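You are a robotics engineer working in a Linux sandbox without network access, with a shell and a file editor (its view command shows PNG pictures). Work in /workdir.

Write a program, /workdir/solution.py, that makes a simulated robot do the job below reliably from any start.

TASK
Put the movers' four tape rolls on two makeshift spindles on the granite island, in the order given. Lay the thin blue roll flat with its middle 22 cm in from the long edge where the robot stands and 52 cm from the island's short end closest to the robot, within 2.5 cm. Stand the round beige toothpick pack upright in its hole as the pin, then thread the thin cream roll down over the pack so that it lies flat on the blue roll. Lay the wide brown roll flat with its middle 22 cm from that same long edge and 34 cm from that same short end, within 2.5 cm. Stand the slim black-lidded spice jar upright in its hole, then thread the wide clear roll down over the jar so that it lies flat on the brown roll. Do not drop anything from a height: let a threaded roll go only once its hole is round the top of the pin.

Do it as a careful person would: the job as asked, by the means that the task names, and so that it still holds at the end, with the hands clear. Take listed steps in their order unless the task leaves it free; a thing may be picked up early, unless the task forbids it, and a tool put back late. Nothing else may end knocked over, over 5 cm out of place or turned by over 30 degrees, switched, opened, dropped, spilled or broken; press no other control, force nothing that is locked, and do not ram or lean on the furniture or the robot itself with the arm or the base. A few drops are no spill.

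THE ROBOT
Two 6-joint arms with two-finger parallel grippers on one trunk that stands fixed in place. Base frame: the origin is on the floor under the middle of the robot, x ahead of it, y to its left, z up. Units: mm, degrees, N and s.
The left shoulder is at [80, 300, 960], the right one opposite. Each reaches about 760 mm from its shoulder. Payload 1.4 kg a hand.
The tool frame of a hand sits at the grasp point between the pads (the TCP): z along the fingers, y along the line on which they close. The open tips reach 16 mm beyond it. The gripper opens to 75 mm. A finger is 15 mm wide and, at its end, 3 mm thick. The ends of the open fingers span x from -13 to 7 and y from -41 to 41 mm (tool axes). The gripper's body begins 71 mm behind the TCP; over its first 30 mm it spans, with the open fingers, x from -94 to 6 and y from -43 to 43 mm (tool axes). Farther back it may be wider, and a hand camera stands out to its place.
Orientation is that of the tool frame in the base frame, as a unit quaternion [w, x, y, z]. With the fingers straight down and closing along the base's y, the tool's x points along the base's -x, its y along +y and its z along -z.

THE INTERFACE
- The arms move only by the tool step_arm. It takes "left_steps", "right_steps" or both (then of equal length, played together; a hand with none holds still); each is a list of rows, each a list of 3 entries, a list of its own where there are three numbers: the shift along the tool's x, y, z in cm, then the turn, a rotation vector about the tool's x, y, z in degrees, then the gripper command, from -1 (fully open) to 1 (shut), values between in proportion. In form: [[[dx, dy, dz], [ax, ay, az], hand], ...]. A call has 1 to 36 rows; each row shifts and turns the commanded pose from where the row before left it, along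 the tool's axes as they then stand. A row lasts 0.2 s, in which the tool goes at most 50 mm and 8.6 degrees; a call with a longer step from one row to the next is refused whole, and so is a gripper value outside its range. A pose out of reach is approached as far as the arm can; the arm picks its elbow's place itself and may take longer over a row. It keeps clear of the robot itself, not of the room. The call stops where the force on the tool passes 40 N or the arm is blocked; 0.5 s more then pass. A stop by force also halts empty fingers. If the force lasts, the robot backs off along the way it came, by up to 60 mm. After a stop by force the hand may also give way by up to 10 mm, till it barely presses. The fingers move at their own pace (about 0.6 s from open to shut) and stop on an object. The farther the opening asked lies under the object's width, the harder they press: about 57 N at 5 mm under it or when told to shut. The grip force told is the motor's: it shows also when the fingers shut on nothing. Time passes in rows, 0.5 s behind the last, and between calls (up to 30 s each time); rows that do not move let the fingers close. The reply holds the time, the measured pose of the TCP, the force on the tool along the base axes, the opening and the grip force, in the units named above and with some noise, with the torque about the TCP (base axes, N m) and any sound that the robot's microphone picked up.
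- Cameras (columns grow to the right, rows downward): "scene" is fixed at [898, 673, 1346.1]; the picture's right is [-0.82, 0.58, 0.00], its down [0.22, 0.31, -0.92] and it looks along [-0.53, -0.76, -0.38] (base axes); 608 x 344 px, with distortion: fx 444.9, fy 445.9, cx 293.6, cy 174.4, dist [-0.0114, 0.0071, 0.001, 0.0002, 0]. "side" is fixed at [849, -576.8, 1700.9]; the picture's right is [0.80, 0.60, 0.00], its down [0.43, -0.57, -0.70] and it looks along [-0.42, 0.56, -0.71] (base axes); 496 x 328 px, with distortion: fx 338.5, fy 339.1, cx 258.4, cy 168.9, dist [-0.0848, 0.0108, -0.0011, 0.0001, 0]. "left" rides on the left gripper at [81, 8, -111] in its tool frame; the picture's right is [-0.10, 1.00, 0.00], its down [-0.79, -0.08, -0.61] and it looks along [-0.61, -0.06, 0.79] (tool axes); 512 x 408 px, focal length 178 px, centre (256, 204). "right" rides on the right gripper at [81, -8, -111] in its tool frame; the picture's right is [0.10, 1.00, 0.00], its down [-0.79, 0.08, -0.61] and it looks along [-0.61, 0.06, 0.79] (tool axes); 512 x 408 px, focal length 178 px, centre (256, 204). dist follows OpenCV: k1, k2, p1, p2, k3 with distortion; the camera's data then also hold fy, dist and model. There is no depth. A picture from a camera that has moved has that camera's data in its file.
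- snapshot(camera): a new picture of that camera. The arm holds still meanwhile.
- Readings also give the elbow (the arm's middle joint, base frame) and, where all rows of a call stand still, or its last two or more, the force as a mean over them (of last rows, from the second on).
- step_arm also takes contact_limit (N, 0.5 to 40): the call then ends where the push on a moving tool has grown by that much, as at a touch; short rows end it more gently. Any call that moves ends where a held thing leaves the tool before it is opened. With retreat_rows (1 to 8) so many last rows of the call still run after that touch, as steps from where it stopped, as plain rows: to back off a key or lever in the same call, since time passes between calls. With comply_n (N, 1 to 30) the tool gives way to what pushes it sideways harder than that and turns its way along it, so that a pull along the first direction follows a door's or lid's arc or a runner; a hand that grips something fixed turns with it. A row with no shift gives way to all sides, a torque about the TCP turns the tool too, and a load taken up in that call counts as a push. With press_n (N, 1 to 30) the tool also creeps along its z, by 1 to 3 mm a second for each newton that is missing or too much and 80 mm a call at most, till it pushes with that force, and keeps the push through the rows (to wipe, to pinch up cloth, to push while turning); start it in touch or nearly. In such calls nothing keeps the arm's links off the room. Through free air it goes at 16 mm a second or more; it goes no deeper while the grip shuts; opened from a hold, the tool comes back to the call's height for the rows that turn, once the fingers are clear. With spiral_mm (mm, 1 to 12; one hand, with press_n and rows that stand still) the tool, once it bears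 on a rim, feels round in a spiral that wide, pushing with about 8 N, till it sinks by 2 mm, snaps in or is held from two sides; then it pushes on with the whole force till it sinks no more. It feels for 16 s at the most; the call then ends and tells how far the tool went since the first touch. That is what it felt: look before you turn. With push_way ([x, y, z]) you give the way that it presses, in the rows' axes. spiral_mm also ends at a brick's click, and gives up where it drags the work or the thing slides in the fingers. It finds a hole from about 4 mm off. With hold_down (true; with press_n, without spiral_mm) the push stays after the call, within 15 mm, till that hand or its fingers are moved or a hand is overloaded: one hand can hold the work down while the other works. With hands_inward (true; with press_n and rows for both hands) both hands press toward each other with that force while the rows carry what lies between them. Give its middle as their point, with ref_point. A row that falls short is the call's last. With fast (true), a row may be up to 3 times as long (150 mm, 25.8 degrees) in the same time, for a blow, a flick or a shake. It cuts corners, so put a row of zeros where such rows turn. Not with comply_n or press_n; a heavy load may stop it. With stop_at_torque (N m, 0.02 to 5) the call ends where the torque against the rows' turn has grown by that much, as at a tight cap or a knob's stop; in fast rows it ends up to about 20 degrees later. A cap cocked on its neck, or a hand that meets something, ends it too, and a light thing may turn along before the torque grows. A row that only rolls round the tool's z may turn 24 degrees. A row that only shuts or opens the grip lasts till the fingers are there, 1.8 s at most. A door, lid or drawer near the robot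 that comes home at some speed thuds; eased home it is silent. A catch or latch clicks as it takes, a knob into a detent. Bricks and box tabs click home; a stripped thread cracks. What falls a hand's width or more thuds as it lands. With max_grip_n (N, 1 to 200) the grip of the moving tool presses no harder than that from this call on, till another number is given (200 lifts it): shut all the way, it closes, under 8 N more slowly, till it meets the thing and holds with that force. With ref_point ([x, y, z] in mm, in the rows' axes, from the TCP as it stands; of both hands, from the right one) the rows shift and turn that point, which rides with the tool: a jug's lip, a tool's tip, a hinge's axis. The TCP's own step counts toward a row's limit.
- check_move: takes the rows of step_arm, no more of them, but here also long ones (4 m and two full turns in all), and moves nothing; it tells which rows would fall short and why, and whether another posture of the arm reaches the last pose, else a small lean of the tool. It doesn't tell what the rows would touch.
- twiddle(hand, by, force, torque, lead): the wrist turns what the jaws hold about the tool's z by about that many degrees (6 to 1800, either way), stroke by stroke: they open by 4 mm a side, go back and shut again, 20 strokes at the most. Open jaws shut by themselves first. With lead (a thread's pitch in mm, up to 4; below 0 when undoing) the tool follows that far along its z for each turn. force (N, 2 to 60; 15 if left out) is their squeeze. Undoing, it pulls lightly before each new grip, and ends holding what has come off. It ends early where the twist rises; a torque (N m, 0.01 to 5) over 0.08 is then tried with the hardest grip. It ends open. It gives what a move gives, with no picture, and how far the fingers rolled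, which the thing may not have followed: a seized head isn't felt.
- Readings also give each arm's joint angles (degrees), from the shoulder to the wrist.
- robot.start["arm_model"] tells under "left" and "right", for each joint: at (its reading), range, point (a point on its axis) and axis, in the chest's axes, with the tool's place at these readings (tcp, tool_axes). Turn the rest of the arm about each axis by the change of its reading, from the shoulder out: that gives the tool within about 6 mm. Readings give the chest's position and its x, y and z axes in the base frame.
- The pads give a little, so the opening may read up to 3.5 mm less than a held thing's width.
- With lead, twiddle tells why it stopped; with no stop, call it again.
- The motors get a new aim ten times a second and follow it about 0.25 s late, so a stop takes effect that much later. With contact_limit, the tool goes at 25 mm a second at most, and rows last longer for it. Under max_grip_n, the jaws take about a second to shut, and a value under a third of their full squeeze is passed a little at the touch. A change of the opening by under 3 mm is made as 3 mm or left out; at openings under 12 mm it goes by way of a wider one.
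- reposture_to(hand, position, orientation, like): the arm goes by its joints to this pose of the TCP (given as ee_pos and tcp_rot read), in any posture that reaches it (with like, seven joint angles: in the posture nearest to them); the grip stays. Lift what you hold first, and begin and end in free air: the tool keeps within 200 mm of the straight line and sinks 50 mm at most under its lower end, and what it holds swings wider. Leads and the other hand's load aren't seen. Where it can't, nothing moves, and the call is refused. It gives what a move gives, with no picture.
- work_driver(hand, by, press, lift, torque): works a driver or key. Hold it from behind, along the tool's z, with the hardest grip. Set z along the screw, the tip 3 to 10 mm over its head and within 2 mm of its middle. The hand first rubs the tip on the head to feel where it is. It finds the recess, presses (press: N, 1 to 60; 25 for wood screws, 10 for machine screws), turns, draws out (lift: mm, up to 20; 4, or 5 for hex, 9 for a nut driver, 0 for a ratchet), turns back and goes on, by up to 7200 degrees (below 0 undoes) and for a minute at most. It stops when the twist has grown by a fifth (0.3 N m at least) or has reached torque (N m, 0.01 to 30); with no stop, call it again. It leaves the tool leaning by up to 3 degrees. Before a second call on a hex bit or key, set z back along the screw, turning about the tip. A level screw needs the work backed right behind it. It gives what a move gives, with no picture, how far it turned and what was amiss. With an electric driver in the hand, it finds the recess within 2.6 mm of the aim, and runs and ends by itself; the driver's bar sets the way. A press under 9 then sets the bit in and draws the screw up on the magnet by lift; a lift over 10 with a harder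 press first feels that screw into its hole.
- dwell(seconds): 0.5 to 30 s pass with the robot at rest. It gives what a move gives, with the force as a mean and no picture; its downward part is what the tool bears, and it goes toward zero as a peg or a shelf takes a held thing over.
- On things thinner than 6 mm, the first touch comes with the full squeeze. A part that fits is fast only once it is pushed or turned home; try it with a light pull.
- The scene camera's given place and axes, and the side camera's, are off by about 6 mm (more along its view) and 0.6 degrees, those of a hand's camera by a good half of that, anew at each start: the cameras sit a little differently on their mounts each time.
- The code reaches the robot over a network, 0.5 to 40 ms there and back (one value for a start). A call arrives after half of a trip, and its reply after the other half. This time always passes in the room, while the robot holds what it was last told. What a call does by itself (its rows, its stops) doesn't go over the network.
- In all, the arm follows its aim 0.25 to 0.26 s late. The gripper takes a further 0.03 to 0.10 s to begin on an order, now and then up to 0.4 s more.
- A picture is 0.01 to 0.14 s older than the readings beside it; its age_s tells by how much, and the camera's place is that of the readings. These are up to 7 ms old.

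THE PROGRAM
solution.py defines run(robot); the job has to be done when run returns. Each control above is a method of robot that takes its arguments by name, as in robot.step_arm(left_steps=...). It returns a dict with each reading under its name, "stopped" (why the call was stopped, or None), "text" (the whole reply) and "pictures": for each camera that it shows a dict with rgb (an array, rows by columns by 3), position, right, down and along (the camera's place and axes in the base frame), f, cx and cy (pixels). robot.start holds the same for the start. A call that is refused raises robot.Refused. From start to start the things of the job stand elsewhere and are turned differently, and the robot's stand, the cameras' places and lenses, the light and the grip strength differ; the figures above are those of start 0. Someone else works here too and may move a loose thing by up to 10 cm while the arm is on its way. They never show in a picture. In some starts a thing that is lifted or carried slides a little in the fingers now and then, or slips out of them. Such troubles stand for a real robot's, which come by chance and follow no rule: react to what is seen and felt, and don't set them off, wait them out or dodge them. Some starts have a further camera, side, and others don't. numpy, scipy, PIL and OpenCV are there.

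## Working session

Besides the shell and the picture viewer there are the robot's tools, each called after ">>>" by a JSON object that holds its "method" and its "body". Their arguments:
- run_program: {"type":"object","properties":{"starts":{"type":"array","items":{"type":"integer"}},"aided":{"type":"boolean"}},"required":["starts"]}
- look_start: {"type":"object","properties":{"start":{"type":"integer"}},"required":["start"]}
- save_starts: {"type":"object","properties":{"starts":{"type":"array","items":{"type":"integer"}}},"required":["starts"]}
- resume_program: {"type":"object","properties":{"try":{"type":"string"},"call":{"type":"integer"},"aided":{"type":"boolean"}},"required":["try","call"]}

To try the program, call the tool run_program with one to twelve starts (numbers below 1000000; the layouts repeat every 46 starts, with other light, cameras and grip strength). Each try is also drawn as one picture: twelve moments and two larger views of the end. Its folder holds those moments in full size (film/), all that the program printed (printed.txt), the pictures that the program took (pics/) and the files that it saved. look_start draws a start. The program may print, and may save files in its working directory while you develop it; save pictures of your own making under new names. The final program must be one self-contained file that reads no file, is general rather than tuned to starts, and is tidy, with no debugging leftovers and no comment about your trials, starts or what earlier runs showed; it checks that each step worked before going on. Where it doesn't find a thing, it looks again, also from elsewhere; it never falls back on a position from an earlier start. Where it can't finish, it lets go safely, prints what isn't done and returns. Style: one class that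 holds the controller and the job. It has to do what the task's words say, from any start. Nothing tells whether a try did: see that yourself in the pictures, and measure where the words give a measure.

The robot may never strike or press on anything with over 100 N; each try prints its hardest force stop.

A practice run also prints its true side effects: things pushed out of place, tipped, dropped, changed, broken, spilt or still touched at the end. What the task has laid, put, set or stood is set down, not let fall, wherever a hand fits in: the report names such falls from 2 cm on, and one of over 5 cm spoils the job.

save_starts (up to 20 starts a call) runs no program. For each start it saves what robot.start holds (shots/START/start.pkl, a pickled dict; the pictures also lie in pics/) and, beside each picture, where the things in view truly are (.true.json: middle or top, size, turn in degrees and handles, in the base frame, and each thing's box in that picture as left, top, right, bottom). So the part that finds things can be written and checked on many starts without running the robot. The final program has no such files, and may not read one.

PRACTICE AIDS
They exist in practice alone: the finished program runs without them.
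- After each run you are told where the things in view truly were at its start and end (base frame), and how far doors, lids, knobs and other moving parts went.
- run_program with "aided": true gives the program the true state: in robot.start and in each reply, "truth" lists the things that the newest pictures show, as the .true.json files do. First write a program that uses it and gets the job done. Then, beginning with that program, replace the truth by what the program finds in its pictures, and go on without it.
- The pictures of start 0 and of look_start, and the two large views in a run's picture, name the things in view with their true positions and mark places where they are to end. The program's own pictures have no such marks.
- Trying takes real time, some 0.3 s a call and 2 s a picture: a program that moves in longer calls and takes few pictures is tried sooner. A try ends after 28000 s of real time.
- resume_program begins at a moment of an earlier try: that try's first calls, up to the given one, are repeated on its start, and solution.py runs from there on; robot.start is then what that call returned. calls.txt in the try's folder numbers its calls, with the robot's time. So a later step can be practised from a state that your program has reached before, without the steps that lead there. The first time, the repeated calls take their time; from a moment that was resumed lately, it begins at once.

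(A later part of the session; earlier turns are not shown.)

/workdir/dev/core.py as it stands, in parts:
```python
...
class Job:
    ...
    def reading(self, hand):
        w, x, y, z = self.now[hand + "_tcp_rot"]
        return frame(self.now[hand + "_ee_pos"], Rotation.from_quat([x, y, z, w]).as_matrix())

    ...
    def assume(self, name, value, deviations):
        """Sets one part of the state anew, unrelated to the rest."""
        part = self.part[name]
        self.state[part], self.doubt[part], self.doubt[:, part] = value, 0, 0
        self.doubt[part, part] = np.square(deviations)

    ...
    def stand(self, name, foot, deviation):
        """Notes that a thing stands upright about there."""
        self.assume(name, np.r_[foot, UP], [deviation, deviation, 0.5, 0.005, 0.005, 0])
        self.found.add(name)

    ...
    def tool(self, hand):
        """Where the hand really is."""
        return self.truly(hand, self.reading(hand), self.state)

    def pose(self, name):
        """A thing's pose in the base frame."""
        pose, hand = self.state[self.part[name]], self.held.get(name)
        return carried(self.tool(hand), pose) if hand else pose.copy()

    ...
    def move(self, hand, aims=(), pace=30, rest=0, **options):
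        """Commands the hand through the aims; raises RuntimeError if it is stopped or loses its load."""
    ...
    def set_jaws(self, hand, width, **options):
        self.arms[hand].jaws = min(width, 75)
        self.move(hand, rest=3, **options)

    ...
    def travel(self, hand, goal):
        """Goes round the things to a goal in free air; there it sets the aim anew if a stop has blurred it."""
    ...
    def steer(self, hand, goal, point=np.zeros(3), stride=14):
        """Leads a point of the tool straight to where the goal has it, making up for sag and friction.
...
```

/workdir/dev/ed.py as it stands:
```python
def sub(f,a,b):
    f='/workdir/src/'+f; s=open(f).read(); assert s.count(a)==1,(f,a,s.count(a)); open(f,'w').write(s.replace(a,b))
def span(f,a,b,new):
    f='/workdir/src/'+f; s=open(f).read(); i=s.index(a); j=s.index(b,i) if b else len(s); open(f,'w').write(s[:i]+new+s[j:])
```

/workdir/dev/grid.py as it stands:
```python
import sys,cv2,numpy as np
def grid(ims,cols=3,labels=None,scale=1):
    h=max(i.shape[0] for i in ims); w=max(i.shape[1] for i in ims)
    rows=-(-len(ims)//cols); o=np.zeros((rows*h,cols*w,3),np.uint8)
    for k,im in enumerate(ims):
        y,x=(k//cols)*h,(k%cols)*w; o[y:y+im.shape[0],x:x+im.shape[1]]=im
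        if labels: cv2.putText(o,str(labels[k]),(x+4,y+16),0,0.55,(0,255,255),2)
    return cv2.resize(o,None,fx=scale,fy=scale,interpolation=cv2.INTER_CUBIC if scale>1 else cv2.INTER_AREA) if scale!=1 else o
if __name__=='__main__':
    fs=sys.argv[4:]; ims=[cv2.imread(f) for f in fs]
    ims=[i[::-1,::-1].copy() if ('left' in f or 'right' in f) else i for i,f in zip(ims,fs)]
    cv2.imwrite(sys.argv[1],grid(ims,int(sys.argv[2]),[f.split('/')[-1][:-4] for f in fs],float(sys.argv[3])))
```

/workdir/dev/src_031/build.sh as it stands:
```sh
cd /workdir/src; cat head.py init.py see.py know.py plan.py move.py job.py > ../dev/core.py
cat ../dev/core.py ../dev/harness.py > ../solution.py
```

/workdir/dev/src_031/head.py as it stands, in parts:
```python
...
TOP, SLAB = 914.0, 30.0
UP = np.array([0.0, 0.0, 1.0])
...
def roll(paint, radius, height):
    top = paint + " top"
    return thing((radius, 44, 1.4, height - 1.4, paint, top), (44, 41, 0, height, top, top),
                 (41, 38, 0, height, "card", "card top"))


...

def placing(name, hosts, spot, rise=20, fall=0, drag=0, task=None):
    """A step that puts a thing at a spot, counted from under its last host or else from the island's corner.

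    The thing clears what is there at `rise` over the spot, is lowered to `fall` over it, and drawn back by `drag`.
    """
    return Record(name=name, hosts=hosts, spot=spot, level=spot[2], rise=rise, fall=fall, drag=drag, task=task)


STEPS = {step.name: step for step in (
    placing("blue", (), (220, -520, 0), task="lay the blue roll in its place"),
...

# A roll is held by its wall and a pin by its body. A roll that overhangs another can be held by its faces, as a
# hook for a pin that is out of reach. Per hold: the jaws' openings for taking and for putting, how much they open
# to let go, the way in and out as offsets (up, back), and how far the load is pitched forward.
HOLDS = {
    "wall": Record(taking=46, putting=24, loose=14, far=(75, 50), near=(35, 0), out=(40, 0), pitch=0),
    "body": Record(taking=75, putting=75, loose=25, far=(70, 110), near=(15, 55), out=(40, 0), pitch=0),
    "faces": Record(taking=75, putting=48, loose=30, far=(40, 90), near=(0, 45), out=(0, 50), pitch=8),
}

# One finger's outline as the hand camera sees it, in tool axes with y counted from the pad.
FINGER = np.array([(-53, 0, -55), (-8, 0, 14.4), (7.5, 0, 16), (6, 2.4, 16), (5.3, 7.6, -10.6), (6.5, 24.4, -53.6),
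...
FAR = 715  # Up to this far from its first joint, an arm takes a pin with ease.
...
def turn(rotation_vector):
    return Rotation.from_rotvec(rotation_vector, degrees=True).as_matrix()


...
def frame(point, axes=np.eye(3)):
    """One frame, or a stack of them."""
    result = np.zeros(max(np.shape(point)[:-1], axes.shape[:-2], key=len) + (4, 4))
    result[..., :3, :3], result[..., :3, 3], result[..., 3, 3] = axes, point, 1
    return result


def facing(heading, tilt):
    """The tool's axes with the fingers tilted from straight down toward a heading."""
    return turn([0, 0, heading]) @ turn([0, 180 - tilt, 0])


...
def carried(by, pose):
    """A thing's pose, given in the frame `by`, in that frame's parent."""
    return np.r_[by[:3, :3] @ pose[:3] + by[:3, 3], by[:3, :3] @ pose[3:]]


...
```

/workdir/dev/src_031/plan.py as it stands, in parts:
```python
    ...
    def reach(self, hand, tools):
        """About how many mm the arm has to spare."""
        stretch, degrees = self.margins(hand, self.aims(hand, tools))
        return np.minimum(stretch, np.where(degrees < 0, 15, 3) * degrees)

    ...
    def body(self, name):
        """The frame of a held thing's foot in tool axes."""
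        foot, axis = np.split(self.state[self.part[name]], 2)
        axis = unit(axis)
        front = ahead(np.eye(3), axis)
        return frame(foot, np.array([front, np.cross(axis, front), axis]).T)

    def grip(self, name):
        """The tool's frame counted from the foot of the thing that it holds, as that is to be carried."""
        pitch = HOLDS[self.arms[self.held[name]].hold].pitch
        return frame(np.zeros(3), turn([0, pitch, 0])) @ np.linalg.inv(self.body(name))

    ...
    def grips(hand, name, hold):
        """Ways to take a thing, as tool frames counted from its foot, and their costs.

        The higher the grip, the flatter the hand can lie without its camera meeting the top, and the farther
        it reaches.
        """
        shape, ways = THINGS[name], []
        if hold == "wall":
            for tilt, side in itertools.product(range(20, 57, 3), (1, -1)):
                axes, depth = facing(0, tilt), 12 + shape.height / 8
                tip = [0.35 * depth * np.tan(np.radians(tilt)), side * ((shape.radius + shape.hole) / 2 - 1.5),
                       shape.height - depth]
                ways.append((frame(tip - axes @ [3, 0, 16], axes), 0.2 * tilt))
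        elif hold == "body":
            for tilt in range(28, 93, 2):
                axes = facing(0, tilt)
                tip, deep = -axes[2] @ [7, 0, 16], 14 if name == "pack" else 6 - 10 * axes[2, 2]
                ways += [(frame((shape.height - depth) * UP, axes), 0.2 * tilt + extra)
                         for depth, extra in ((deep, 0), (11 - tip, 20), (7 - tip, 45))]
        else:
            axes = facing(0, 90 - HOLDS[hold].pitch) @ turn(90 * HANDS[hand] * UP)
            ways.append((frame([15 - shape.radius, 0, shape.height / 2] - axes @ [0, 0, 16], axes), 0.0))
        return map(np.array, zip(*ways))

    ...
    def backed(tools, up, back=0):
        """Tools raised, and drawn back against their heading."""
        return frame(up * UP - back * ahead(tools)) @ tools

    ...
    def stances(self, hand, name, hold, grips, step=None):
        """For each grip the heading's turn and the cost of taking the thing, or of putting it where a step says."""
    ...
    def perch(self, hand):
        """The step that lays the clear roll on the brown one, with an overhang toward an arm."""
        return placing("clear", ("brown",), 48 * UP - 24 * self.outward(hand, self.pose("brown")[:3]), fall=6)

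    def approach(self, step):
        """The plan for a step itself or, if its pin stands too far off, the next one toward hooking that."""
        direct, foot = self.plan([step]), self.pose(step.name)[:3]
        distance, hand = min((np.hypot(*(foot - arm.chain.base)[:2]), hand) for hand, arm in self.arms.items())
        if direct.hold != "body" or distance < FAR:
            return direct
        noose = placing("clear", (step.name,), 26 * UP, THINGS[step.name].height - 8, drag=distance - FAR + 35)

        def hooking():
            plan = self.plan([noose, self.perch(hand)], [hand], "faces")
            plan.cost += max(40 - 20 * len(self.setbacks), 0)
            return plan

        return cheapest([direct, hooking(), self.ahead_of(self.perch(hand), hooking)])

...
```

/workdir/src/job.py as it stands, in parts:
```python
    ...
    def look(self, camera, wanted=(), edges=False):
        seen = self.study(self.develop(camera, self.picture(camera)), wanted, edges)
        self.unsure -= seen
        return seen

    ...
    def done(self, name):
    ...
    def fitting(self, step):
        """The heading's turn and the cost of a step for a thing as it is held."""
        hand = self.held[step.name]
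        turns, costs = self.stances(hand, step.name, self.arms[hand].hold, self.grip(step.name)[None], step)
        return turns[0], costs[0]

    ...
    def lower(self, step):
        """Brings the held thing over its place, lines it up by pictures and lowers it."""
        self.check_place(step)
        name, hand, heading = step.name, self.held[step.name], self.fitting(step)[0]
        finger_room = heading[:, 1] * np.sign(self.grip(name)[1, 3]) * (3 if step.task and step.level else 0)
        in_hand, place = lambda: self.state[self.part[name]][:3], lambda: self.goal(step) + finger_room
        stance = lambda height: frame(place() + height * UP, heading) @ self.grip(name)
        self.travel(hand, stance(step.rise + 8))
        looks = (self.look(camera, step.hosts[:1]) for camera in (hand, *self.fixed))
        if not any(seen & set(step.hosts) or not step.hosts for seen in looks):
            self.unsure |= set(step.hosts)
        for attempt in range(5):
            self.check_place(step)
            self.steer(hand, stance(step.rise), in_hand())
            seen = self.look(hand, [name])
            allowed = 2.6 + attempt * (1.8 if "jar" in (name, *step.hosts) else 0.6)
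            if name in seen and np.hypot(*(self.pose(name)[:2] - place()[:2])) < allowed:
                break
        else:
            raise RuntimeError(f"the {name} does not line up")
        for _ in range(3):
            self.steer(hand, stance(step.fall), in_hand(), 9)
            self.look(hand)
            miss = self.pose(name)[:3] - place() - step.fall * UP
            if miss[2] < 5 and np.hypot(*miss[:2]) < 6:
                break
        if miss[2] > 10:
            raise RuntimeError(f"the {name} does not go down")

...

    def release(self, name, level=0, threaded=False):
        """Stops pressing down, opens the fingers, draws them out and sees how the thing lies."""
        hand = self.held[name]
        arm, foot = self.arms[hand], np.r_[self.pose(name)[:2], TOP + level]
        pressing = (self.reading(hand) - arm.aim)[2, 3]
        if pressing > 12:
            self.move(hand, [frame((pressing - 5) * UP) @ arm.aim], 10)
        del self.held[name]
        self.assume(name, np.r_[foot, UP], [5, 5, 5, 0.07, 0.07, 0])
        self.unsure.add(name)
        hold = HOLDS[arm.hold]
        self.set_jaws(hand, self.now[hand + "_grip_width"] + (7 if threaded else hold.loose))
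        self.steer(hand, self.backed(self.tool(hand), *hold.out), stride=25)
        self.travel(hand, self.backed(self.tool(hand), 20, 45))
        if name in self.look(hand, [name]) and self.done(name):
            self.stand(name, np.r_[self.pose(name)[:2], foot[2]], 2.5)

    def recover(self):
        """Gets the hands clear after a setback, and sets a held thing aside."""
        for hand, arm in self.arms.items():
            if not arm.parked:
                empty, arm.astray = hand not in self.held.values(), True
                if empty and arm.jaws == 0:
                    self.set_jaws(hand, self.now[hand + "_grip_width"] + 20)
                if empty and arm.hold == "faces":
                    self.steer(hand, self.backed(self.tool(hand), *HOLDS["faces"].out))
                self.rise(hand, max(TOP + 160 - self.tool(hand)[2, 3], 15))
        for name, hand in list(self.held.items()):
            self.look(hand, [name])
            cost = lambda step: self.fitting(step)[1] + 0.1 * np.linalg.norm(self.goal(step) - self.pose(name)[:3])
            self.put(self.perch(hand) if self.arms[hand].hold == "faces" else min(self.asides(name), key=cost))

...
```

```bash
cd /workdir; grep -n "PICK clear left cost 86" -A62 runs/034_start145/notes.txt | cut -c1-215 | sed 's/ [a-z]*- / /g; s/ [a-z]*-$//' | head -64
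```

```text
87:PICK clear left cost 86 tilt 47 off [ -1.8 -44.6  43.1] at [623.9 313.3 914. ] to [587.1  91.5 962. ] wall aside True t=193.8 call 196
88-  #36 look left pick:1100 H[-1.5 -2.3 10.2 -0.4 -3.2  1.8] clear[ 4.2 -1.1  0. ]t0 | clear:0.85/0.61/2 brown:0.78/0.65/1 jar:0.50/0.65/1 blue-
89-  steer 6 miss[ 0.1  0.4 -1.2] ang 0.3 lag[0.4 0.  3.4] F[-2.6, -0.6, -3.4] w45.9
90-  #37 look left pick:1106 H[-1.6 -2.9 10.3 -0.4 -3.2  1.7] clear[ 4.4 -1.  -0. ]t0 | clear:0.85/0.59/1 brown:0.63/0.64/0 jar:0.42/0.66/0 pack-
91-  steer 4 miss[-0.9  0.3  0.4] ang 0.3 lag[ 1.5  0.3 -4.8] F[-0.3, -0.1, 2.3] w45.9
92-  #38 look left close_in:1084 H[-1.5 -3.4 10.  -0.4 -3.1  1.5] clear[ 4.5 -1.  -0. ]t0 | clear:0.75/0.57/1 brown:0.53/0.66/0 jar:0.38/0.65/0 pack-
93-  CLOSE past 10.8 plan 43.1 47.0 true 43.2 47.1
94-  jaws 0 21.6 52.0
95-  steer 5 miss[-0.7 -0.1  0.5] ang 1.2 lag[ 6.6  1.3 13.6] F[-1.3, -0.4, -1.6] w21.6
96-  #39 look left carry:1143 H[-1.4 -3.5  9.4 -0.3 -3.1  1.6] clear[ 5.8 -1.5  0.2]t1 | clear:0.71/0.58/0 brown:0.66/0.68/0 jar:0.33/0.72/0 pack-
97-  #40 look left <genexpr>:1168<<genexpr>:1169 H[-1.5 -3.9  8.3 -0.5 -3.1  2.1] brown[ 5.1 -0.8 -0.2]t0 clear[ 5.4 -0.1 -0.3]t4 | clear:0.78/0.60/1 cream:0.73/0.63/0 brown:0.56/0.54/3 blue:0.65/0.60/0 jar:0.60/0.6
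98-  steer 3 miss[ 0.5  0.2 -1.6] ang 0.6 lag[ 5.9 -0.6 22. ] F[7.0, -3.5, 0.9] w21.6
99-  #41 look left lower:1174<put:1190 H[-2.1 -4.8  8.6 -0.5 -3.1  2.1] clear[ 5.1 -0.6 -0.2]t0 | clear:0.75/0.49/0 cream:0.75/0.63/0 brown:0.52/0.50/3 blue:0.64/0.59/0 jar:0.56/0.68/0 pack:0.48/0.66/1
100-  steer 3 miss[-0.3  0.2 -1.2] ang 0.4 lag[ 5.9 -1.  21. ] F[6.7, -3.3, 0.6] w21.6
101-  #42 look left lower:1182<put:1190 H[-2.3 -5.   9.  -0.5 -2.9  2.2] clear[5.4 0.2 0.3]t0 | clear:0.75/0.45/0 cream:0.74/0.66/1 blue:0.67/0.58/0 brown:0.47/0.65/3 jar:0.56/0.70/0 pack:0.43/0.68/2
102-  RELEASE clear [-248.3 -174.     5.3] tilt 0.8
103-  REPLY 236 {'stopped': None, 'clock': 234.5, 'left hand out of reach, approached as far as the arm can': "row 1 (row 1: the arm can't take that pose from this posture; short by 0.0 mm and 4.0 degrees)"}
104-  jaws 36 35.4 0.1
105-  steer 5 miss[ 0.3  0.3 -1.4] ang 0.9 lag[ 0.5 -0.   5.5] F[-1.8, 1.0, -2.4] w35.4
106-  resync
107-  #43 look left release:1207<release:1316 H[-1.7 -3.9  9.6 -0.5 -3.2  2. ] clear[ 6.1 -0.2 -1. ]t0 | clear:0.86/0.57/1 cream:0.65/0.63/0 blue:0.59/0.59/0 jar:0.56/0.65/0 pack:0.50/0.60/2
108-  LIES clear [-250.8 -173.7   -1. ] False
109-PICK clear left cost 59 tilt 82 off [-51.   20.2  26.2] at [583.   92.8 961. ] to [833.7 266.4 940. ] faces aside True t=242.3 call 245
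110-  #44 look left pick:1100 H[-8.8  0.  12.8 -3.2 -0.1  1.3] clear[ 6.6  0.1 -1.3]t0 | clear:0.79/0.56/4 cream:0.71/0.63/1 brown:0.41/0.69/2 blue:0.59/0.77/0 pack:0.24/0.58/1
111-  steer 1 miss[-0.1  0.2  0.7] ang 0.8 lag[3.6 0.3 3.3] F[-3.3, 0.5, 0.6] w75.1
112-  #45 look left pick:1106 H[-10.    0.3  15.4  -2.9   0.4   1.6] clear[ 6.2  0.3 -0.3]t0 | clear:0.76/0.53/1 brown:0.39/0.70/4 cream:0.64/0.67/0 blue:0.55/0.64/0 pack:0.12/0.44/-1!
113-  steer 4 miss[ 0.3 -0.2  1.7] ang 0.5 lag[ 1.8 -0.5 -2.2] F[-2.9, 1.6, 1.1] w75.1
114-  #46 look left close_in:1084 H[-9.7  0.4 15.9 -2.9  0.5  1.8] clear[ 6.   0.4 -0. ]t0 | clear:0.68/0.54/0 brown:0.36/0.64/1 cream:0.51/0.56/0 blue:0.47/0.61/0
115-  CLOSE past 16.5 plan 26.2 82.0 true 76.1 82.0
116-  jaws 0 49.1 51.6
117-  steer 5 miss[ 0.6 -0.5 -1.6] ang 0.3 lag[ 3.3 -1.6 34.2] F[0.4, 0.9, -3.8] w49.1
118-  #47 look left carry:1143 H[-9.9  0.8 15.2 -2.7  0.6  1.9] clear[9.5 1.4 0.7]t2 | clear:0.70/0.57/2 brown:0.58/0.55/1 cream:0.50/0.61/0 pack:0.24/0.46/0
119-  #48 look left <genexpr>:1168<<genexpr>:1169 H[-9.3 -0.9 13.9 -2.8  0.9  2.2] jar[ 5.9 -0.  -0. ]t0 clear[9.5 2.9 0.4]t12 | clear:0.71/0.50/0 brown:0.74/0.71/1 jar:0.63/0.64/2 cream:0.42/0.63/1
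120-  steer 3 miss[ 0.4 -0.7  0.2] ang 0.4 lag[ 5.8  1.7 26. ] F[-5.5, -1.3, -2.0] w49.1
121-  #49 look left lower:1174<hook:1129 H[-10.3  -1.3  14.1  -2.8   1.    2.2] clear[8.7 3.8 0.4]t9 | clear:0.70/0.52/0 brown:0.68/0.73/0 jar:0.58/0.62/1 blue-
122-  steer 11 miss[ 0.   0.  -0.2] ang 0.5 lag[ 4.9  1.1 19.1] F[1.1, -0.5, 0.7] w49.1
123-  #50 look left lower:1182<hook:1129 H[-8.8 -1.2 14.6 -2.8  1.   2.2] clear[ 6.9  0.6 -0.3]t9 | clear:0.65/0.51/11 jar:0.35/0.73/0 blue-
124-  steer 5 miss[ 0.9  0.1 -0.7] ang 1.0 lag[ 4.5  1.7 39.7] F[-3.5, 0.6, -3.2] w49.1
125-  steer 12 miss[-0.2  0.5  1.4] ang 0.6 lag[ 3.   5.1 34.7] F[6.8, 0.0, -2.5] w49.1
126-  steer 3 miss[0.  0.7 1.5] ang 0.5 lag[ 6.3 -1.7 22.5] F[-6.6, -0.5, -0.7] w49.1
127-  steer 6 miss[ 0.1 -0.3  0.3] ang 0.6 lag[ 0.9 -0.3 41.3] F[-2.1, -0.6, -4.1] w49.1
128-  #51 look left hook:1136<carry:1145 H[-7.2 -0.  14.6 -2.5  1.   2.5] jar[ 6.2 -1.3 -0.4]t0 clear[ 7.  -2.5  0.3]t10 | clear:0.75/0.53/2 jar:0.61/0.65/0 brown:0.60/0.71/1 pack-
129-  #52 look left <genexpr>:1168<<genexpr>:1169 H[-8.  -1.  14.4 -2.9  0.3  1.8] brown[ 5.7 -0.8 -0.5]t0 clear[ 5.5 -1.3 -0.8]t11 | clear:0.69/0.41/1 brown:0.61/0.59/1 cream:0.42/0.62/0 pack:0.40/0.60/0
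130-  steer 3 miss[ 0.7 -1.4  0.7] ang 0.9 lag[ 2.8 -0.5 14.8] F[0.7, -0.2, 1.3] w49.1
131-  #53 look left lower:1174<put:1190 H[-8.9 -1.4 15.5 -2.9  0.4  1.7] clear[ 5.6 -1.1  0.4]t9 | clear:0.72/0.41/0 brown:0.54/0.52/1 cream:0.64/0.63/0 pack:0.34/0.64/0
132-  steer 2 miss[-0.1  0.2  1.4] ang 0.9 lag[ 3.6 -0.4 13.5] F[-1.3, -0.6, 1.1] w49.1
133-  #54 look left lower:1182<put:1190 H[-9.7 -1.8 15.2 -3.1  0.4  1.8] clear[5.8 0.5 0.1]t9 | clear:0.70/0.40/0 brown:0.49/0.60/1 cream:0.64/0.67/0 blue:0.51/0.73/1 pack:0.34/0.61/1
134-  RELEASE clear [-181.  -214.7    7.3] tilt 8.3
135-  jaws 79 75.1 0.0
136-  steer 6 miss[-0.7  0.1  0.4] ang 0.9 lag[ 1.4 -1.5  3.4] F[-1.2, -0.7, 1.2] w75.1
137-  #55 look left release:1207<release:1316 H[-8.9 -1.2 15.1 -3.2  0.5  1.6] clear[48.6 -9.  17. ]t44 | clear:0.23/0.20/-1! cream:0.47/0.57/1 blue:0.32/0.39/0 brown:0.06/0.44/-1! pack:0.34/0.65/0 clear?:0.32/
138-  LIES clear [-180.9 -214.8    0. ] False
139-  #56 look scene survey:1053 H[ 4.   0.2  1.3 -0.  -0.1 -0.4] clear[48.6 -9.  17. ]t44 | clear:0.42/0.16/-1! brown:0.73/0.63/1 jar:0.71/0.72/0 cream:0.60/0.69/0 pack:0.35/0.64/1 clear?:0.36/0.15/-1! long e
140-  #57 look side survey:1053 H[ 2.   0.4 -1.5  0.2 -0.4 -0.5] clear[48.6 -9.  17. ]t44 | clear:0.24/0.16/-1! cream:0.61/0.69/0 blue:0.53/0.75/0 jar:0.56/0.67/0 brown:0.07/0.47/-1! pack:0.47/0.61/0 clear?:0.09/0.1
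141-  #58 look left survey:1053 H[-6.6  2.5 11.  -2.5 -1.6  2.4] clear[48.6 -9.  17. ]t44 | cream:0.29/0.37/-1! clear:0.41/0.20/-1! blue:0.23/0.52/1 brown:0.11/0.24/-1! jar:0.43/0.56/1 pack:0.28/0.62/0 brown?:0.09/0
142-  #59 look right survey:1053 H[ 1.4 -3.1 -5.6  0.6  1.8  0.9] clear[48.6 -9.  17. ]t44 | clear:0.46/0.18/-1! cream:0.65/0.67/5 blue:0.53/0.60/1 brown:0.57/0.51/4 pack:0.34/0.58/0 jar:0.26/0.60/1 clear?:0.45/0.20
143-  #60 look left survey:1053 H[-0.5  0.2  9.4 -0.2 -3.5  2. ] clear[48.6 -9.  17. ]t44 | clear:0.13/0.16/-1! cream:0.62/0.64/2 blue:0.58/0.70/0 jar:0.55/0.67/3 brown:0.18/0.28/-1! pack:0.43/0.65/0 clear?:0.20/0.1
144-  #61 look right survey:1053 H[ 4.2 -7.9 -4.2  2.2  1.7  0.2] clear[48.6 -9.  17. ]t44 | clear:0.21/0.17/-1! cream:0.64/0.59/14 blue:0.60/0.59/5 brown:0.49/0.62/1 pack:0.53/0.62/2 jar:0.41/0.66/3 clear?:0.43/0.1
145-  #62 look left survey:1053 H[-3.2  4.2  5.4 -2.1 -1.8  2.7] clear[48.6 -9.  17. ]t44 | clear:0.44/0.23/-1! brown:0.41/0.63/1 jar:0.42/0.62/1 pack- long short end:0.82/0.92/4
146-  #63 look right survey:1053 H[ 1.6 -3.6 -0.8  0.1  0.1  0.5] clear[48.6 -9.  17. ]t44 | cream:0.59/0.58/10 blue:0.54/0.54/0 pack:0.29/0.51/1 clear- long short
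147-  #64 look scene survey:1053 H[ 3.2  0.6  1.7 -0.  -0.2 -0.5] brown[ 71.8 -17.5 -31.5]t44 | brown:0.72/0.48/1 cream:0.73/0.70/0 jar:0.71/0.71/0 blue:0.27/0.56/1 pack:0.33/0.65/1 clear?:0.37/0.14/-1! long edge:0.
148-  #65 look side survey:1053 H[ 1.6 -0.5 -2.2  0.2 -0.4 -0.5] brown[ 71.8 -17.5 -31.5]t44 | brown:0.20/0.35/-1! cream:0.63/0.71/0 blue:0.54/0.75/0 jar:0.55/0.64/0 pack:0.48/0.62/0 brown?:0.17/0.37/-1! clear?:0.23
149-  #66 look left survey:1053 H[-4.1  5.3  5.2 -2.2 -2.3  2.4] brown[ 71.8 -17.6 -31.5]t44 | cream:0.47/0.47/0 brown:0.11/0.30/-1! blue:0.30/0.48/0 jar:0.47/0.64/1 pack:0.32/0.58/1 brown?:0.22/0.26/-1! clear?:0.40
```

```bash
cd /workdir/dev; export OMP_NUM_THREADS=1; python v.py 034_start145 46 54 55 57 | cut -c1-200; tail -n +1 ../runs/034_start145/moves.txt | awk '$1>=322 && $1<=345' | cut -c1-200
```

```text
46 close_in:1084  clear:0.67/0.53/0 brown:0.36/0.63/1 cream:0.52/0.57/0 blue:0.47/0.61/0 pack- jar- {}
54 lower:1182<put:1190  clear:0.70/0.40/0 brown:0.48/0.59/1 cream:0.64/0.66/0 blue:0.51/0.74/1 pack:0.34/0.62/1 jar- {'clear': (array([ -0.7, -19.3,  57.9,  -2.2,  97.9, -12.6]), array([585.7,  92. , 
55 release:1207<release:1316  clear:0.23/0.20/-1! cream:0.48/0.60/1 blue:0.32/0.41/0 brown:0.06/0.44/-1! pack:0.34/0.65/1 jar- clear?:0.32/0.20/-1! {}
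57 survey:1053  clear:0.24/0.15/-1! cream:0.61/0.69/0 blue:0.53/0.75/0 jar:0.56/0.68/0 brown:0.08/0.49/-1! pack:0.46/0.62/0 clear?:0.11/0.19/-1! long edge:0.55/0.65/0 short end:0.36/0.37/0 {}
322 325.3 left aim [ 549.5  104.8 1017.3] at [ 546.7  105.3 1002.5] [31.2, 16.1, 0.0, 119.3, -26.1, 105.0, -83.2] [0.7, -0.2, 1.3] 49.1
323 326.0 left aim [ 549.5  104.8 1017.3] at [ 546.7  105.3 1002.4] [31.2, 16.1, 0.0, 119.3, -26.1, 105.0, -83.2] [-0.3, 0.3, 1.4] 49.1
325 327.2 left aim [ 549.5  105.7 1009.5] at [546.1 106.  994.2] [31.1, 17.0, 0.0, 120.3, -27.9, 105.0, -83.2] [0.5, -1.0, 0.6] 49.1
326 328.2 left aim [ 550.2  106.7 1001.7] at [546.6 107.1 988.2] [31.0, 17.8, 0.0, 120.9, -29.5, 105.0, -83.2] [-1.3, -0.6, 1.1] 49.1
327 328.9 left aim [ 550.2  106.7 1001.7] at [546.6 107.2 988.2] [31.0, 17.8, 0.0, 120.9, -29.5, 105.0, -83.2] [-0.3, -0.6, 0.4] 49.1
329 330.6 left aim [ 550.2  106.7 1001.7] at [548.  106.1 993.3] [31.1, 17.8, 0.0, 121.0, -31.1, 105.3, -83.2] [0.6, 0.4, 1.4] 75.1
330 331.9 left aim [ 528.3  118.7 1001.7] at [528.6 117.6 990.1] [31.1, 14.1, 0.0, 127.1, -33.6, 105.2, -83.2] [3.1, -1.3, -1.5] 75.1
331 333.2 left aim [ 503.8  131.2 1003.9] at [505.2 131.8 997.2] [31.2, 8.1, 0.0, 133.5, -34.7, 105.5, -83.2] [3.4, -1.4, -0.8] 75.1
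332 334.2 left aim [ 502.7  129.5 1002.6] at [504.6 130.9 997.2] [31.4, 8.1, 0.0, 133.5, -34.7, 105.9, -83.2] [2.3, -0.1, 1.1] 75.1
333 335.1 left aim [ 502.3  128.7 1000.5] at [502.9 130.1 995.7] [31.7, 8.1, 0.0, 133.9, -35.0, 106.1, -83.2] [2.0, -0.4, 0.4] 75.1
334 336.1 left aim [503.5 128.7 999.3] at [502.8 130.  996. ] [31.7, 8.1, 0.0, 133.8, -35.0, 106.2, -83.2] [0.1, 0.0, 1.8] 75.1
335 337.0 left aim [504.8 128.7 997.1] at [503.4 130.2 993.7] [31.6, 8.6, 0.0, 133.8, -35.4, 106.2, -83.2] [-1.2, -0.7, 1.2] 75.1
336 338.4 left aim [ 463.5  151.  1025.7] at [ 466.8  148.  1027.9] [32.4, -4.9, 0.0, 139.2, -27.9, 106.6, -83.3] [3.1, -1.5, 0.3] 75.1
337 339.1 left aim [ 463.5  151.  1025.7] at [ 466.3  148.2 1027.6] [32.4, -5.0, 0.0, 139.3, -27.8, 106.6, -83.3] [3.7, -1.6, -0.9] 75.1
339 343.5 left aim [ 338.9  401.2 1071.9] at [ 339.4  401.1 1070.8] [-27.6, -4.8, 0.0, 89.9, 72.7, 67.3, -37.0] [-2.5, -2.1, -2.8] 75.1
342 344.9 left aim [ 338.9  401.2 1071.9] at [ 339.4  401.1 1070.8] [-27.6, -4.8, 0.0, 89.9, 72.7, 67.3, -37.0] [-1.6, -2.7, -3.6] 75.1
344 346.2 right aim [ 327.6 -393.1 1093. ] at [ 328.3 -394.1 1092.3] [-27.9, -7.5, 0.0, 87.5, 76.1, 66.2, -38.3] [0.4, -0.7, 0.5] 22.4
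```

View /workdir/view/a.png

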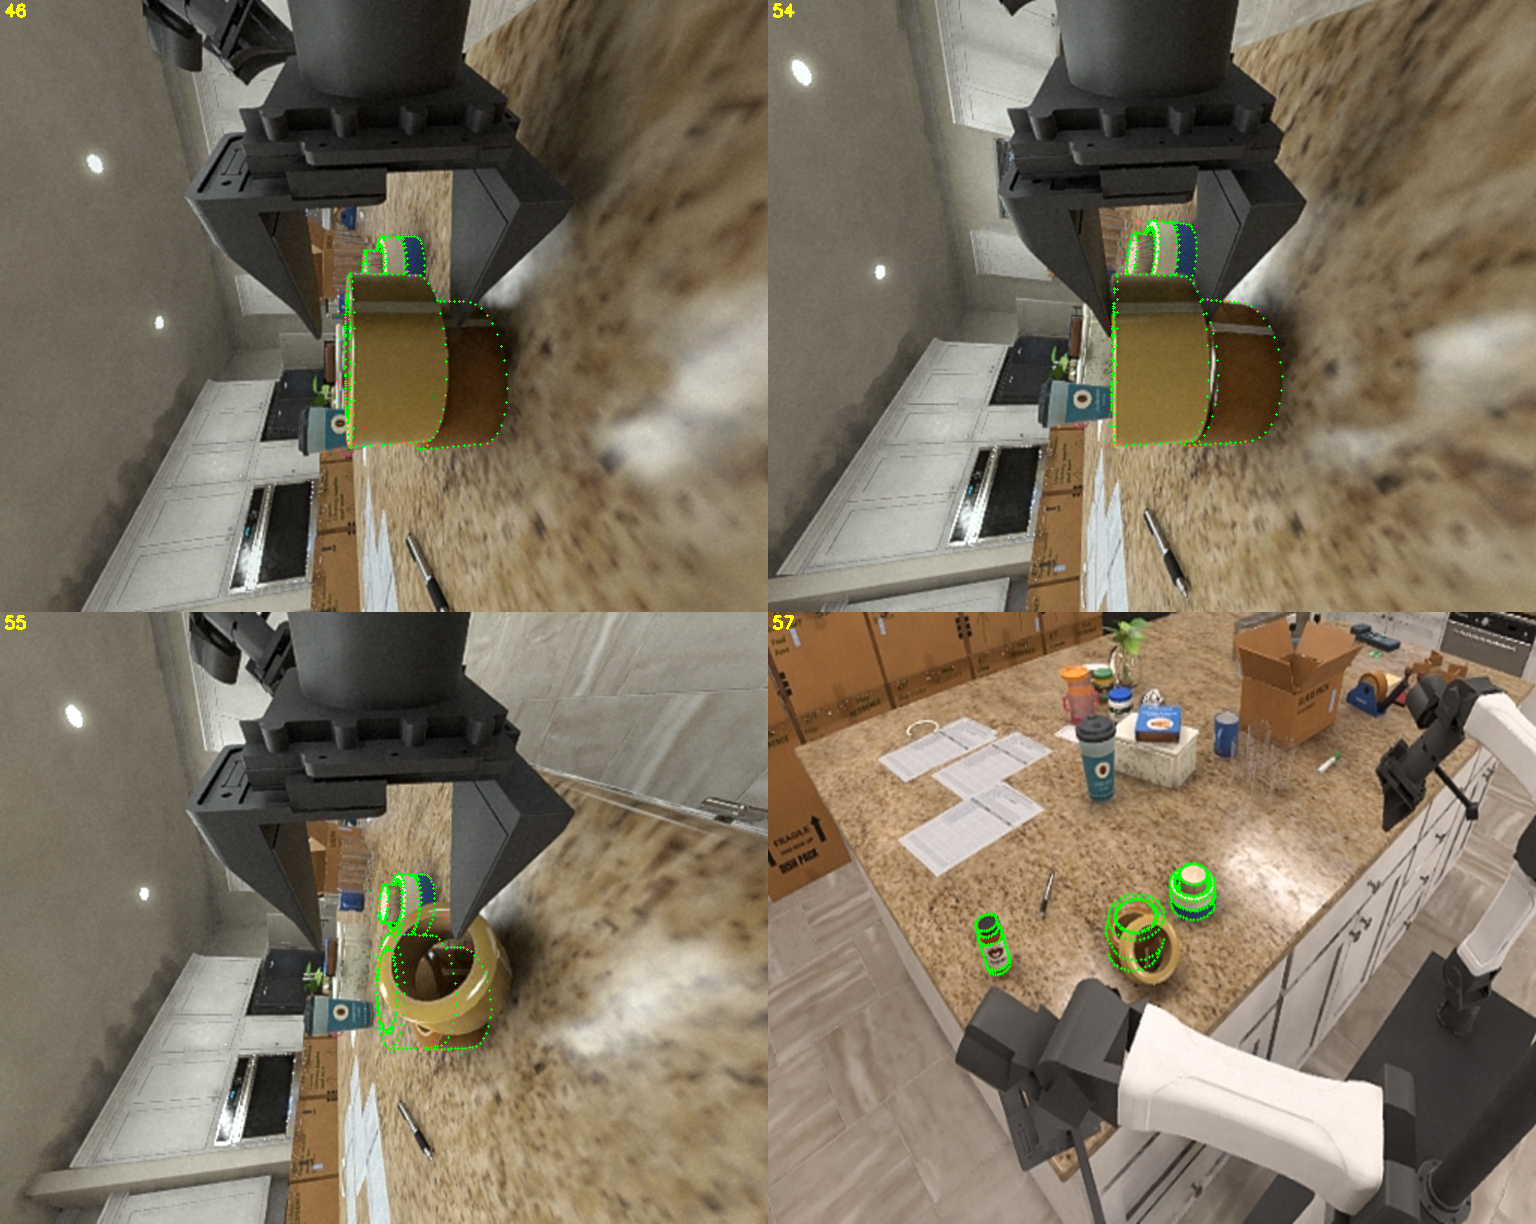

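```bash
cd /workdir/src; export OMP_NUM_THREADS=1; cd ../dev; cat p1.py | head -40; python p1.py 7 15 17 2>&1 | cut -c1-250 > /tmp/p_before.txt; cat /tmp/p_before.txt; cd ../src; PYTHONPATH=../dev python - <<'E'
from ed import *
span('head.py','def placing(','STEPS = {','''def placing(name, hosts, spot, rise=20, fall=0, drag=0, pitch=0, task=None):
    """A step that puts a thing at a spot, counted from under its last host or else from the island's corner.

    Tipped forward by `pitch`, the thing clears what is there at `rise` over the spot, is lowered to `fall` over it,
    and is drawn back by `drag`.
    """
    return Record(name=name, hosts=hosts, spot=spot, level=spot[2], rise=rise, fall=fall, drag=drag, task=task,
                  lean=frame(np.zeros(3), turn([0, pitch, 0])))


''')
E
grep -n "def placing" -B3 -A14 head.py | head -40
```

```text
import sys,time,pickle,numpy as np
from core import *
from summ import layout
np.set_printoptions(precision=0,suppress=True,linewidth=200)
def job(s):
    j=Job(Record(start=pickle.load(open(f'../shots/{s}/start.pkl','rb')))); o=layout(s)
    for n in THINGS: j.stand(n,np.r_[o[n],TOP],1)
    j.assume('long edge',o['corner'][0],1); j.assume('short end',o['corner'][1],1); j.found|=set(EDGES); j.unsure=set()
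    return j
def play(j,upto=None):
    out=''
    for _ in range(14):
        n=next((n for n in STEPS if not j.done(n)),None)
        if not n or n==upto: break
        try: p=j.choose(STEPS[n])
        except RuntimeError as e: out+=' FAIL '+str(e); break
        st=p.steps[-1]
        out+=f" {p.name}{'HOOK' if p.hold=='faces' else '^' if st.hosts and not st.task else '*'+str(j.goal(st)[:2]) if not st.task else ''} {p.hand[0]}{np.degrees(np.arccos(-p.stance[2,2])):.0f}"+f"/{p.cost:.0f}"
        if p.hold=='faces':
            pin=p.steps[0].hosts[0]; w=-p.steps[0].drag*j.outward(p.hand,j.pose(pin)[:3]); j.stand(pin,j.pose(pin)[:3]+w-unit(w)*(38-THINGS[pin].radius),1)
        j.stand(p.name,j.goal(p.steps[-1]),1)
    else: out+=' LOOP'
    return out
def one(s):
    t=time.time(); return f'{s}:'+play(job(s))+f' {time.time()-t:.1f}s'
if __name__=='__main__':
    from multiprocessing import Pool
    with Pool(2) as P: print('\n'.join(P.map(one,[int(a) for a in sys.argv[1:]] or range(34),1)))
7: blue r38/11 pack r60/14 cream r44/11 brown l41/8 clear^ l41/85 clearHOOK l82/62 clear*[ 460. -130.] l44/38 jar l70/14 clear l53/11 7.8s
15: blue r32/9 pack r52/16 cream r38/11 brown r41/8 clear^ l56/104 clearHOOK l82/62 clear*[ 460. -510.] r44/39 jar l74/15 clear r50/11 7.2s
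17: blue r38/11 pack r64/17 cream r44/11 brown l41/8 clear*[ 460. -130.] l47/72 jar l82/47 clear l53/11 2.5s
75-}
76-
77-
78:def placing(name, hosts, spot, rise=20, fall=0, drag=0, pitch=0, task=None):
79-    """A step that puts a thing at a spot, counted from under its last host or else from the island's corner.
80-
81-    Tipped forward by `pitch`, the thing clears what is there at `rise` over the spot, is lowered to `fall` over it,
82-    and is drawn back by `drag`.
83-    """
84-    return Record(name=name, hosts=hosts, spot=spot, level=spot[2], rise=rise, fall=fall, drag=drag, task=task,
85-                  lean=frame(np.zeros(3), turn([0, pitch, 0])))
86-
87-
88-STEPS = {step.name: step for step in (
89-    placing("blue", (), (220, -520, 0), task="lay the blue roll in its place"),
90-    placing("pack", ("blue",), (0, 0, 0), 38, task="stand the toothpick pack in the blue roll"),
91-    placing("cream", ("blue", "pack"), (0, 0, 24), 55, 15, task="thread the cream roll over the pack"),
92-    placing("brown", (), (220, -340, 0), task="lay the brown roll in its place"),
```

```bash
cd /workdir/src; export OMP_NUM_THREADS=1; PYTHONPATH=../dev python - <<'E'
from ed import *
sub('head.py','''    return Record(name=name, hosts=hosts, spot=spot, level=spot[2], rise=rise, fall=fall, drag=drag, task=task,
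                  lean=frame(np.zeros(3), turn([0, pitch, 0])))
''','''    return Record(name=name, hosts=hosts, spot=spot, level=spot[2], rise=rise, fall=fall, drag=drag, pitch=pitch,
                  task=task)
''')
span('head.py','# A roll is held by its wall','# One finger','''# A roll is held by its wall and a pin by its body. A roll that overhangs another can be held by its faces, as a
# hook for a pin that is out of reach. Per hold: the jaws' openings for taking and for putting, how much they open
# to let go, and the way in and out as offsets (up, back).
HOLDS = {
    "wall": Record(taking=46, putting=24, loose=14, far=(75, 50), near=(35, 0), out=(40, 0)),
    "body": Record(taking=75, putting=75, loose=25, far=(70, 110), near=(15, 55), out=(40, 0)),
    "faces": Record(taking=75, putting=48, loose=30, far=(40, 90), near=(0, 45), out=(0, 50)),
}

''')
sub('plan.py','''    def grip(self, name):
        """The tool's frame counted from the foot of the thing that it holds, as that is to be carried."""
        pitch = HOLDS[self.arms[self.held[name]].hold].pitch
''','''    def grip(self, name, pitch=0):
        """The tool's frame counted from the foot of the thing that it holds, if that is upright or tipped forward."""
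''')
sub('plan.py','facing(0, 90 - HOLDS[hold].pitch)','facing(0, 82)')
sub('plan.py','''THINGS[step.name].height - 8, drag=distance - FAR + 35)''','''THINGS[step.name].height - 8,
                        drag=distance - FAR + 35, pitch=8)''')
sub('plan.py','''self.pose("brown")[:3]), fall=6)''','''self.pose("brown")[:3]), fall=2)''')
sub('job.py','''        hand = self.held[step.name]
        turns, costs = self.stances(hand, step.name, self.arms[hand].hold, self.grip(step.name)[None], step)
''','''        hand, grip = self.held[step.name], self.grip(step.name, step.pitch)
        turns, costs = self.stances(hand, step.name, self.arms[hand].hold, grip[None], step)
''')
sub('job.py','heading) @ self.grip(name)','heading) @ self.grip(name, step.pitch)')
span('job.py','    def release(','    def recover(','''    def release(self, name, level=0, threaded=False):
        """Stops pressing down, opens the fingers, draws them out and sees how the thing lies."""
        hand = self.held[name]
        arm, foot = self.arms[hand], np.r_[self.pose(name)[:2], TOP + level]
        hold, resting = HOLDS[arm.hold], self.backed(self.tool(hand), foot[2] - self.pose(name)[2])
        pressing = (self.reading(hand) - arm.aim)[2, 3]
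        if pressing > 12:
            self.move(hand, [frame((pressing - 5) * UP) @ arm.aim], 10)
        del self.held[name]
        self.assume(name, np.r_[foot, UP], [5, 5, 5, 0.07, 0.07, 0])
        self.unsure.add(name)
        self.set_jaws(hand, self.now[hand + "_grip_width"] + (7 if threaded else hold.loose))
        if arm.hold == "faces":
            self.steer(hand, resting)  # The unloaded hand springs up, and its lower finger would drag the roll.
        self.steer(hand, self.backed(self.tool(hand), *hold.out), stride=25)
        self.travel(hand, self.backed(self.tool(hand), 20, 45))
        if name in self.look(hand, [name]) and self.done(name):
            self.stand(name, np.r_[self.pose(name)[:2], foot[2]], 2.5)

''')
E
sh build.sh; cd ../dev; python p1.py 7 15 17 2>&1 | cut -c1-250; cd ..; for f in runs/0{28,29,30,32,33,34}_*/notes.txt; do awk -v f=$f '/faces aside/{h=1} h&&/look .* (carry|lower:[0-9]*<put|release|close_in)/{match($0,/clear\[[^]]*\]t[0-9]*/); o=o " " substr($0,RSTART+5,RLENGTH-5)} h&&/LIES/{print substr(f,6,12), o; h=0; o=""}' $f; done | tr -s ' '
```

```text
7: blue r38/11 pack r60/14 cream r44/11 brown l41/8 clear^ l41/86 clearHOOK l82/62 clear*[ 460. -130.] l44/38 jar l70/14 clear l53/11 7.8s
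15: blue r32/9 pack r52/16 cream r38/11 brown r41/8 clear^ l56/105 clearHOOK l82/62 clear*[ 460. -510.] r44/39 jar l74/15 clear r50/11 7.0s
17: blue r38/11 pack r64/17 cream r44/11 brown l41/8 clear*[ 460. -130.] l47/72 jar l82/47 clear l53/11 2.9s
028_start15/ [-5.5 6.8 -0.3]t0 [-1.5 2.4 1.4]t1 [3.4 0.1 2.8]t14 [ 1.7 -1.4 3.4]t10 [3.5 0.1 3.1]t10 [ 4.1 -0.1 3.3]t10 [ 6.5 -2.1 -0.9]t0
028_start7/n [ 4.5 1.6 -0.3]t0 [3.3 2.3 0.2]t1 [4.1 1. 2.3]t10 [4.3 1.9 2.2]t8 [ 5.6 0.6 -0.3]t0
029_start15/ [ 2.4 1.1 -0.9]t0 [1.8 1.7 1. ]t1 [1.4 0.7 3. ]t10 [2. 0.6 1.3]t8 [0.8 2. 0.9]t0
029_start53/ [ 2. -1.5 0.6]t0 [ 6.4 -0.5 2. ]t3 [ 3.1 -1.7 0.5]t10 [ 2.7 -1.5 0. ]t9 [ 4. -3. -0.4]t0
029_start61/ [4.3 1. 0.3]t0 [3.7 1.4 1.3]t1 [3.8 1.2 1.7]t9 [3.7 1.6 0.9]t8 [3.3 1.4 0.6]t0
030_start155 [1.7 2.7 1.1]t0 [6.5 0.9 3.4]t1 [2.5 1.6 1.2]t9 [2.1 2.1 0.6]t8 [ 5.7 0.3 -1.1]t0
032_start17/ [3.7 1.4 1.8]t0 [5.4 1.1 1.3]t1 [ 2. 0.6 -0.8]t8 [ 2.2 0.7 -0.7]t8 [ 4.8 0.5 -0.1]t0
033_start18/ [4.3 1.5 0.8]t0 [3.7 2.3 2.7]t0 [3.7 1.2 5.8]t10 [ 2.9 -0.1 7.1]t12 [ 2.9 -0.8 5.8]t10 [ 2.7 -1.3 6. ]t10 [ 2.6 -1.6 6.2]t10 [ 9.9 5.4 -1.2]t8
033_start24/ [ 0.8 -2.4 1. ]t0 [ 0.8 -2.5 1.1]t0 [-0.5 -3.4 2.9]t2 [-1.7 -2.3 5.5]t10 [-1.4 -2. 5.3]t8 [-1. -0.9 5.5]t8 [-0.5 -0.5 5.7]t8 [ 17.7 25.8 -10. ]t15
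033_start33/ [ 4.3 -1. 1.9]t0 [ 4.2 -0.9 2.1]t0 [6.3 2. 3.5]t1 [ 6.9 -0.3 4.3]t10 [5.4 0.1 5.6]t10 [ 5.4 -0.2 5.4]t9 [ 5.2 -0.6 5.5]t9 [ 8.1 3.2 -0.5]t0
034_start107 [ 4.7 -0.3 -1. ]t0 [8.7 0.7 1. ]t0 [ 3.1 -0.2 2.4]t10 [ 3.5 -0.5 0.7]t7 [3.2 0.9 1.1]t0
034_start145 [ 6. 0.4 -0. ]t0 [9.5 1.4 0.7]t2 [ 5.6 -1.1 0.4]t9 [5.8 0.5 0.1]t9 [48.6 -9. 17. ]t44
034_start153 [ 4.8 1.3 -0.8]t0 [ 5.3 -0.7 -0.3]t1 [3.4 0.8 1.3]t11 [4. 0.1 1.7]t8 [3.4 1.9 0.7]t0
034_start99/ [ 3.4 1.2 -0.2]t0 [ 7.8 -2.1 0.8]t2 [ 3.3 -0. 0.2]t10 [ 2.5 -0.1 -0.1]t9 [ 5.2 -1.3 -0.6]t0
```

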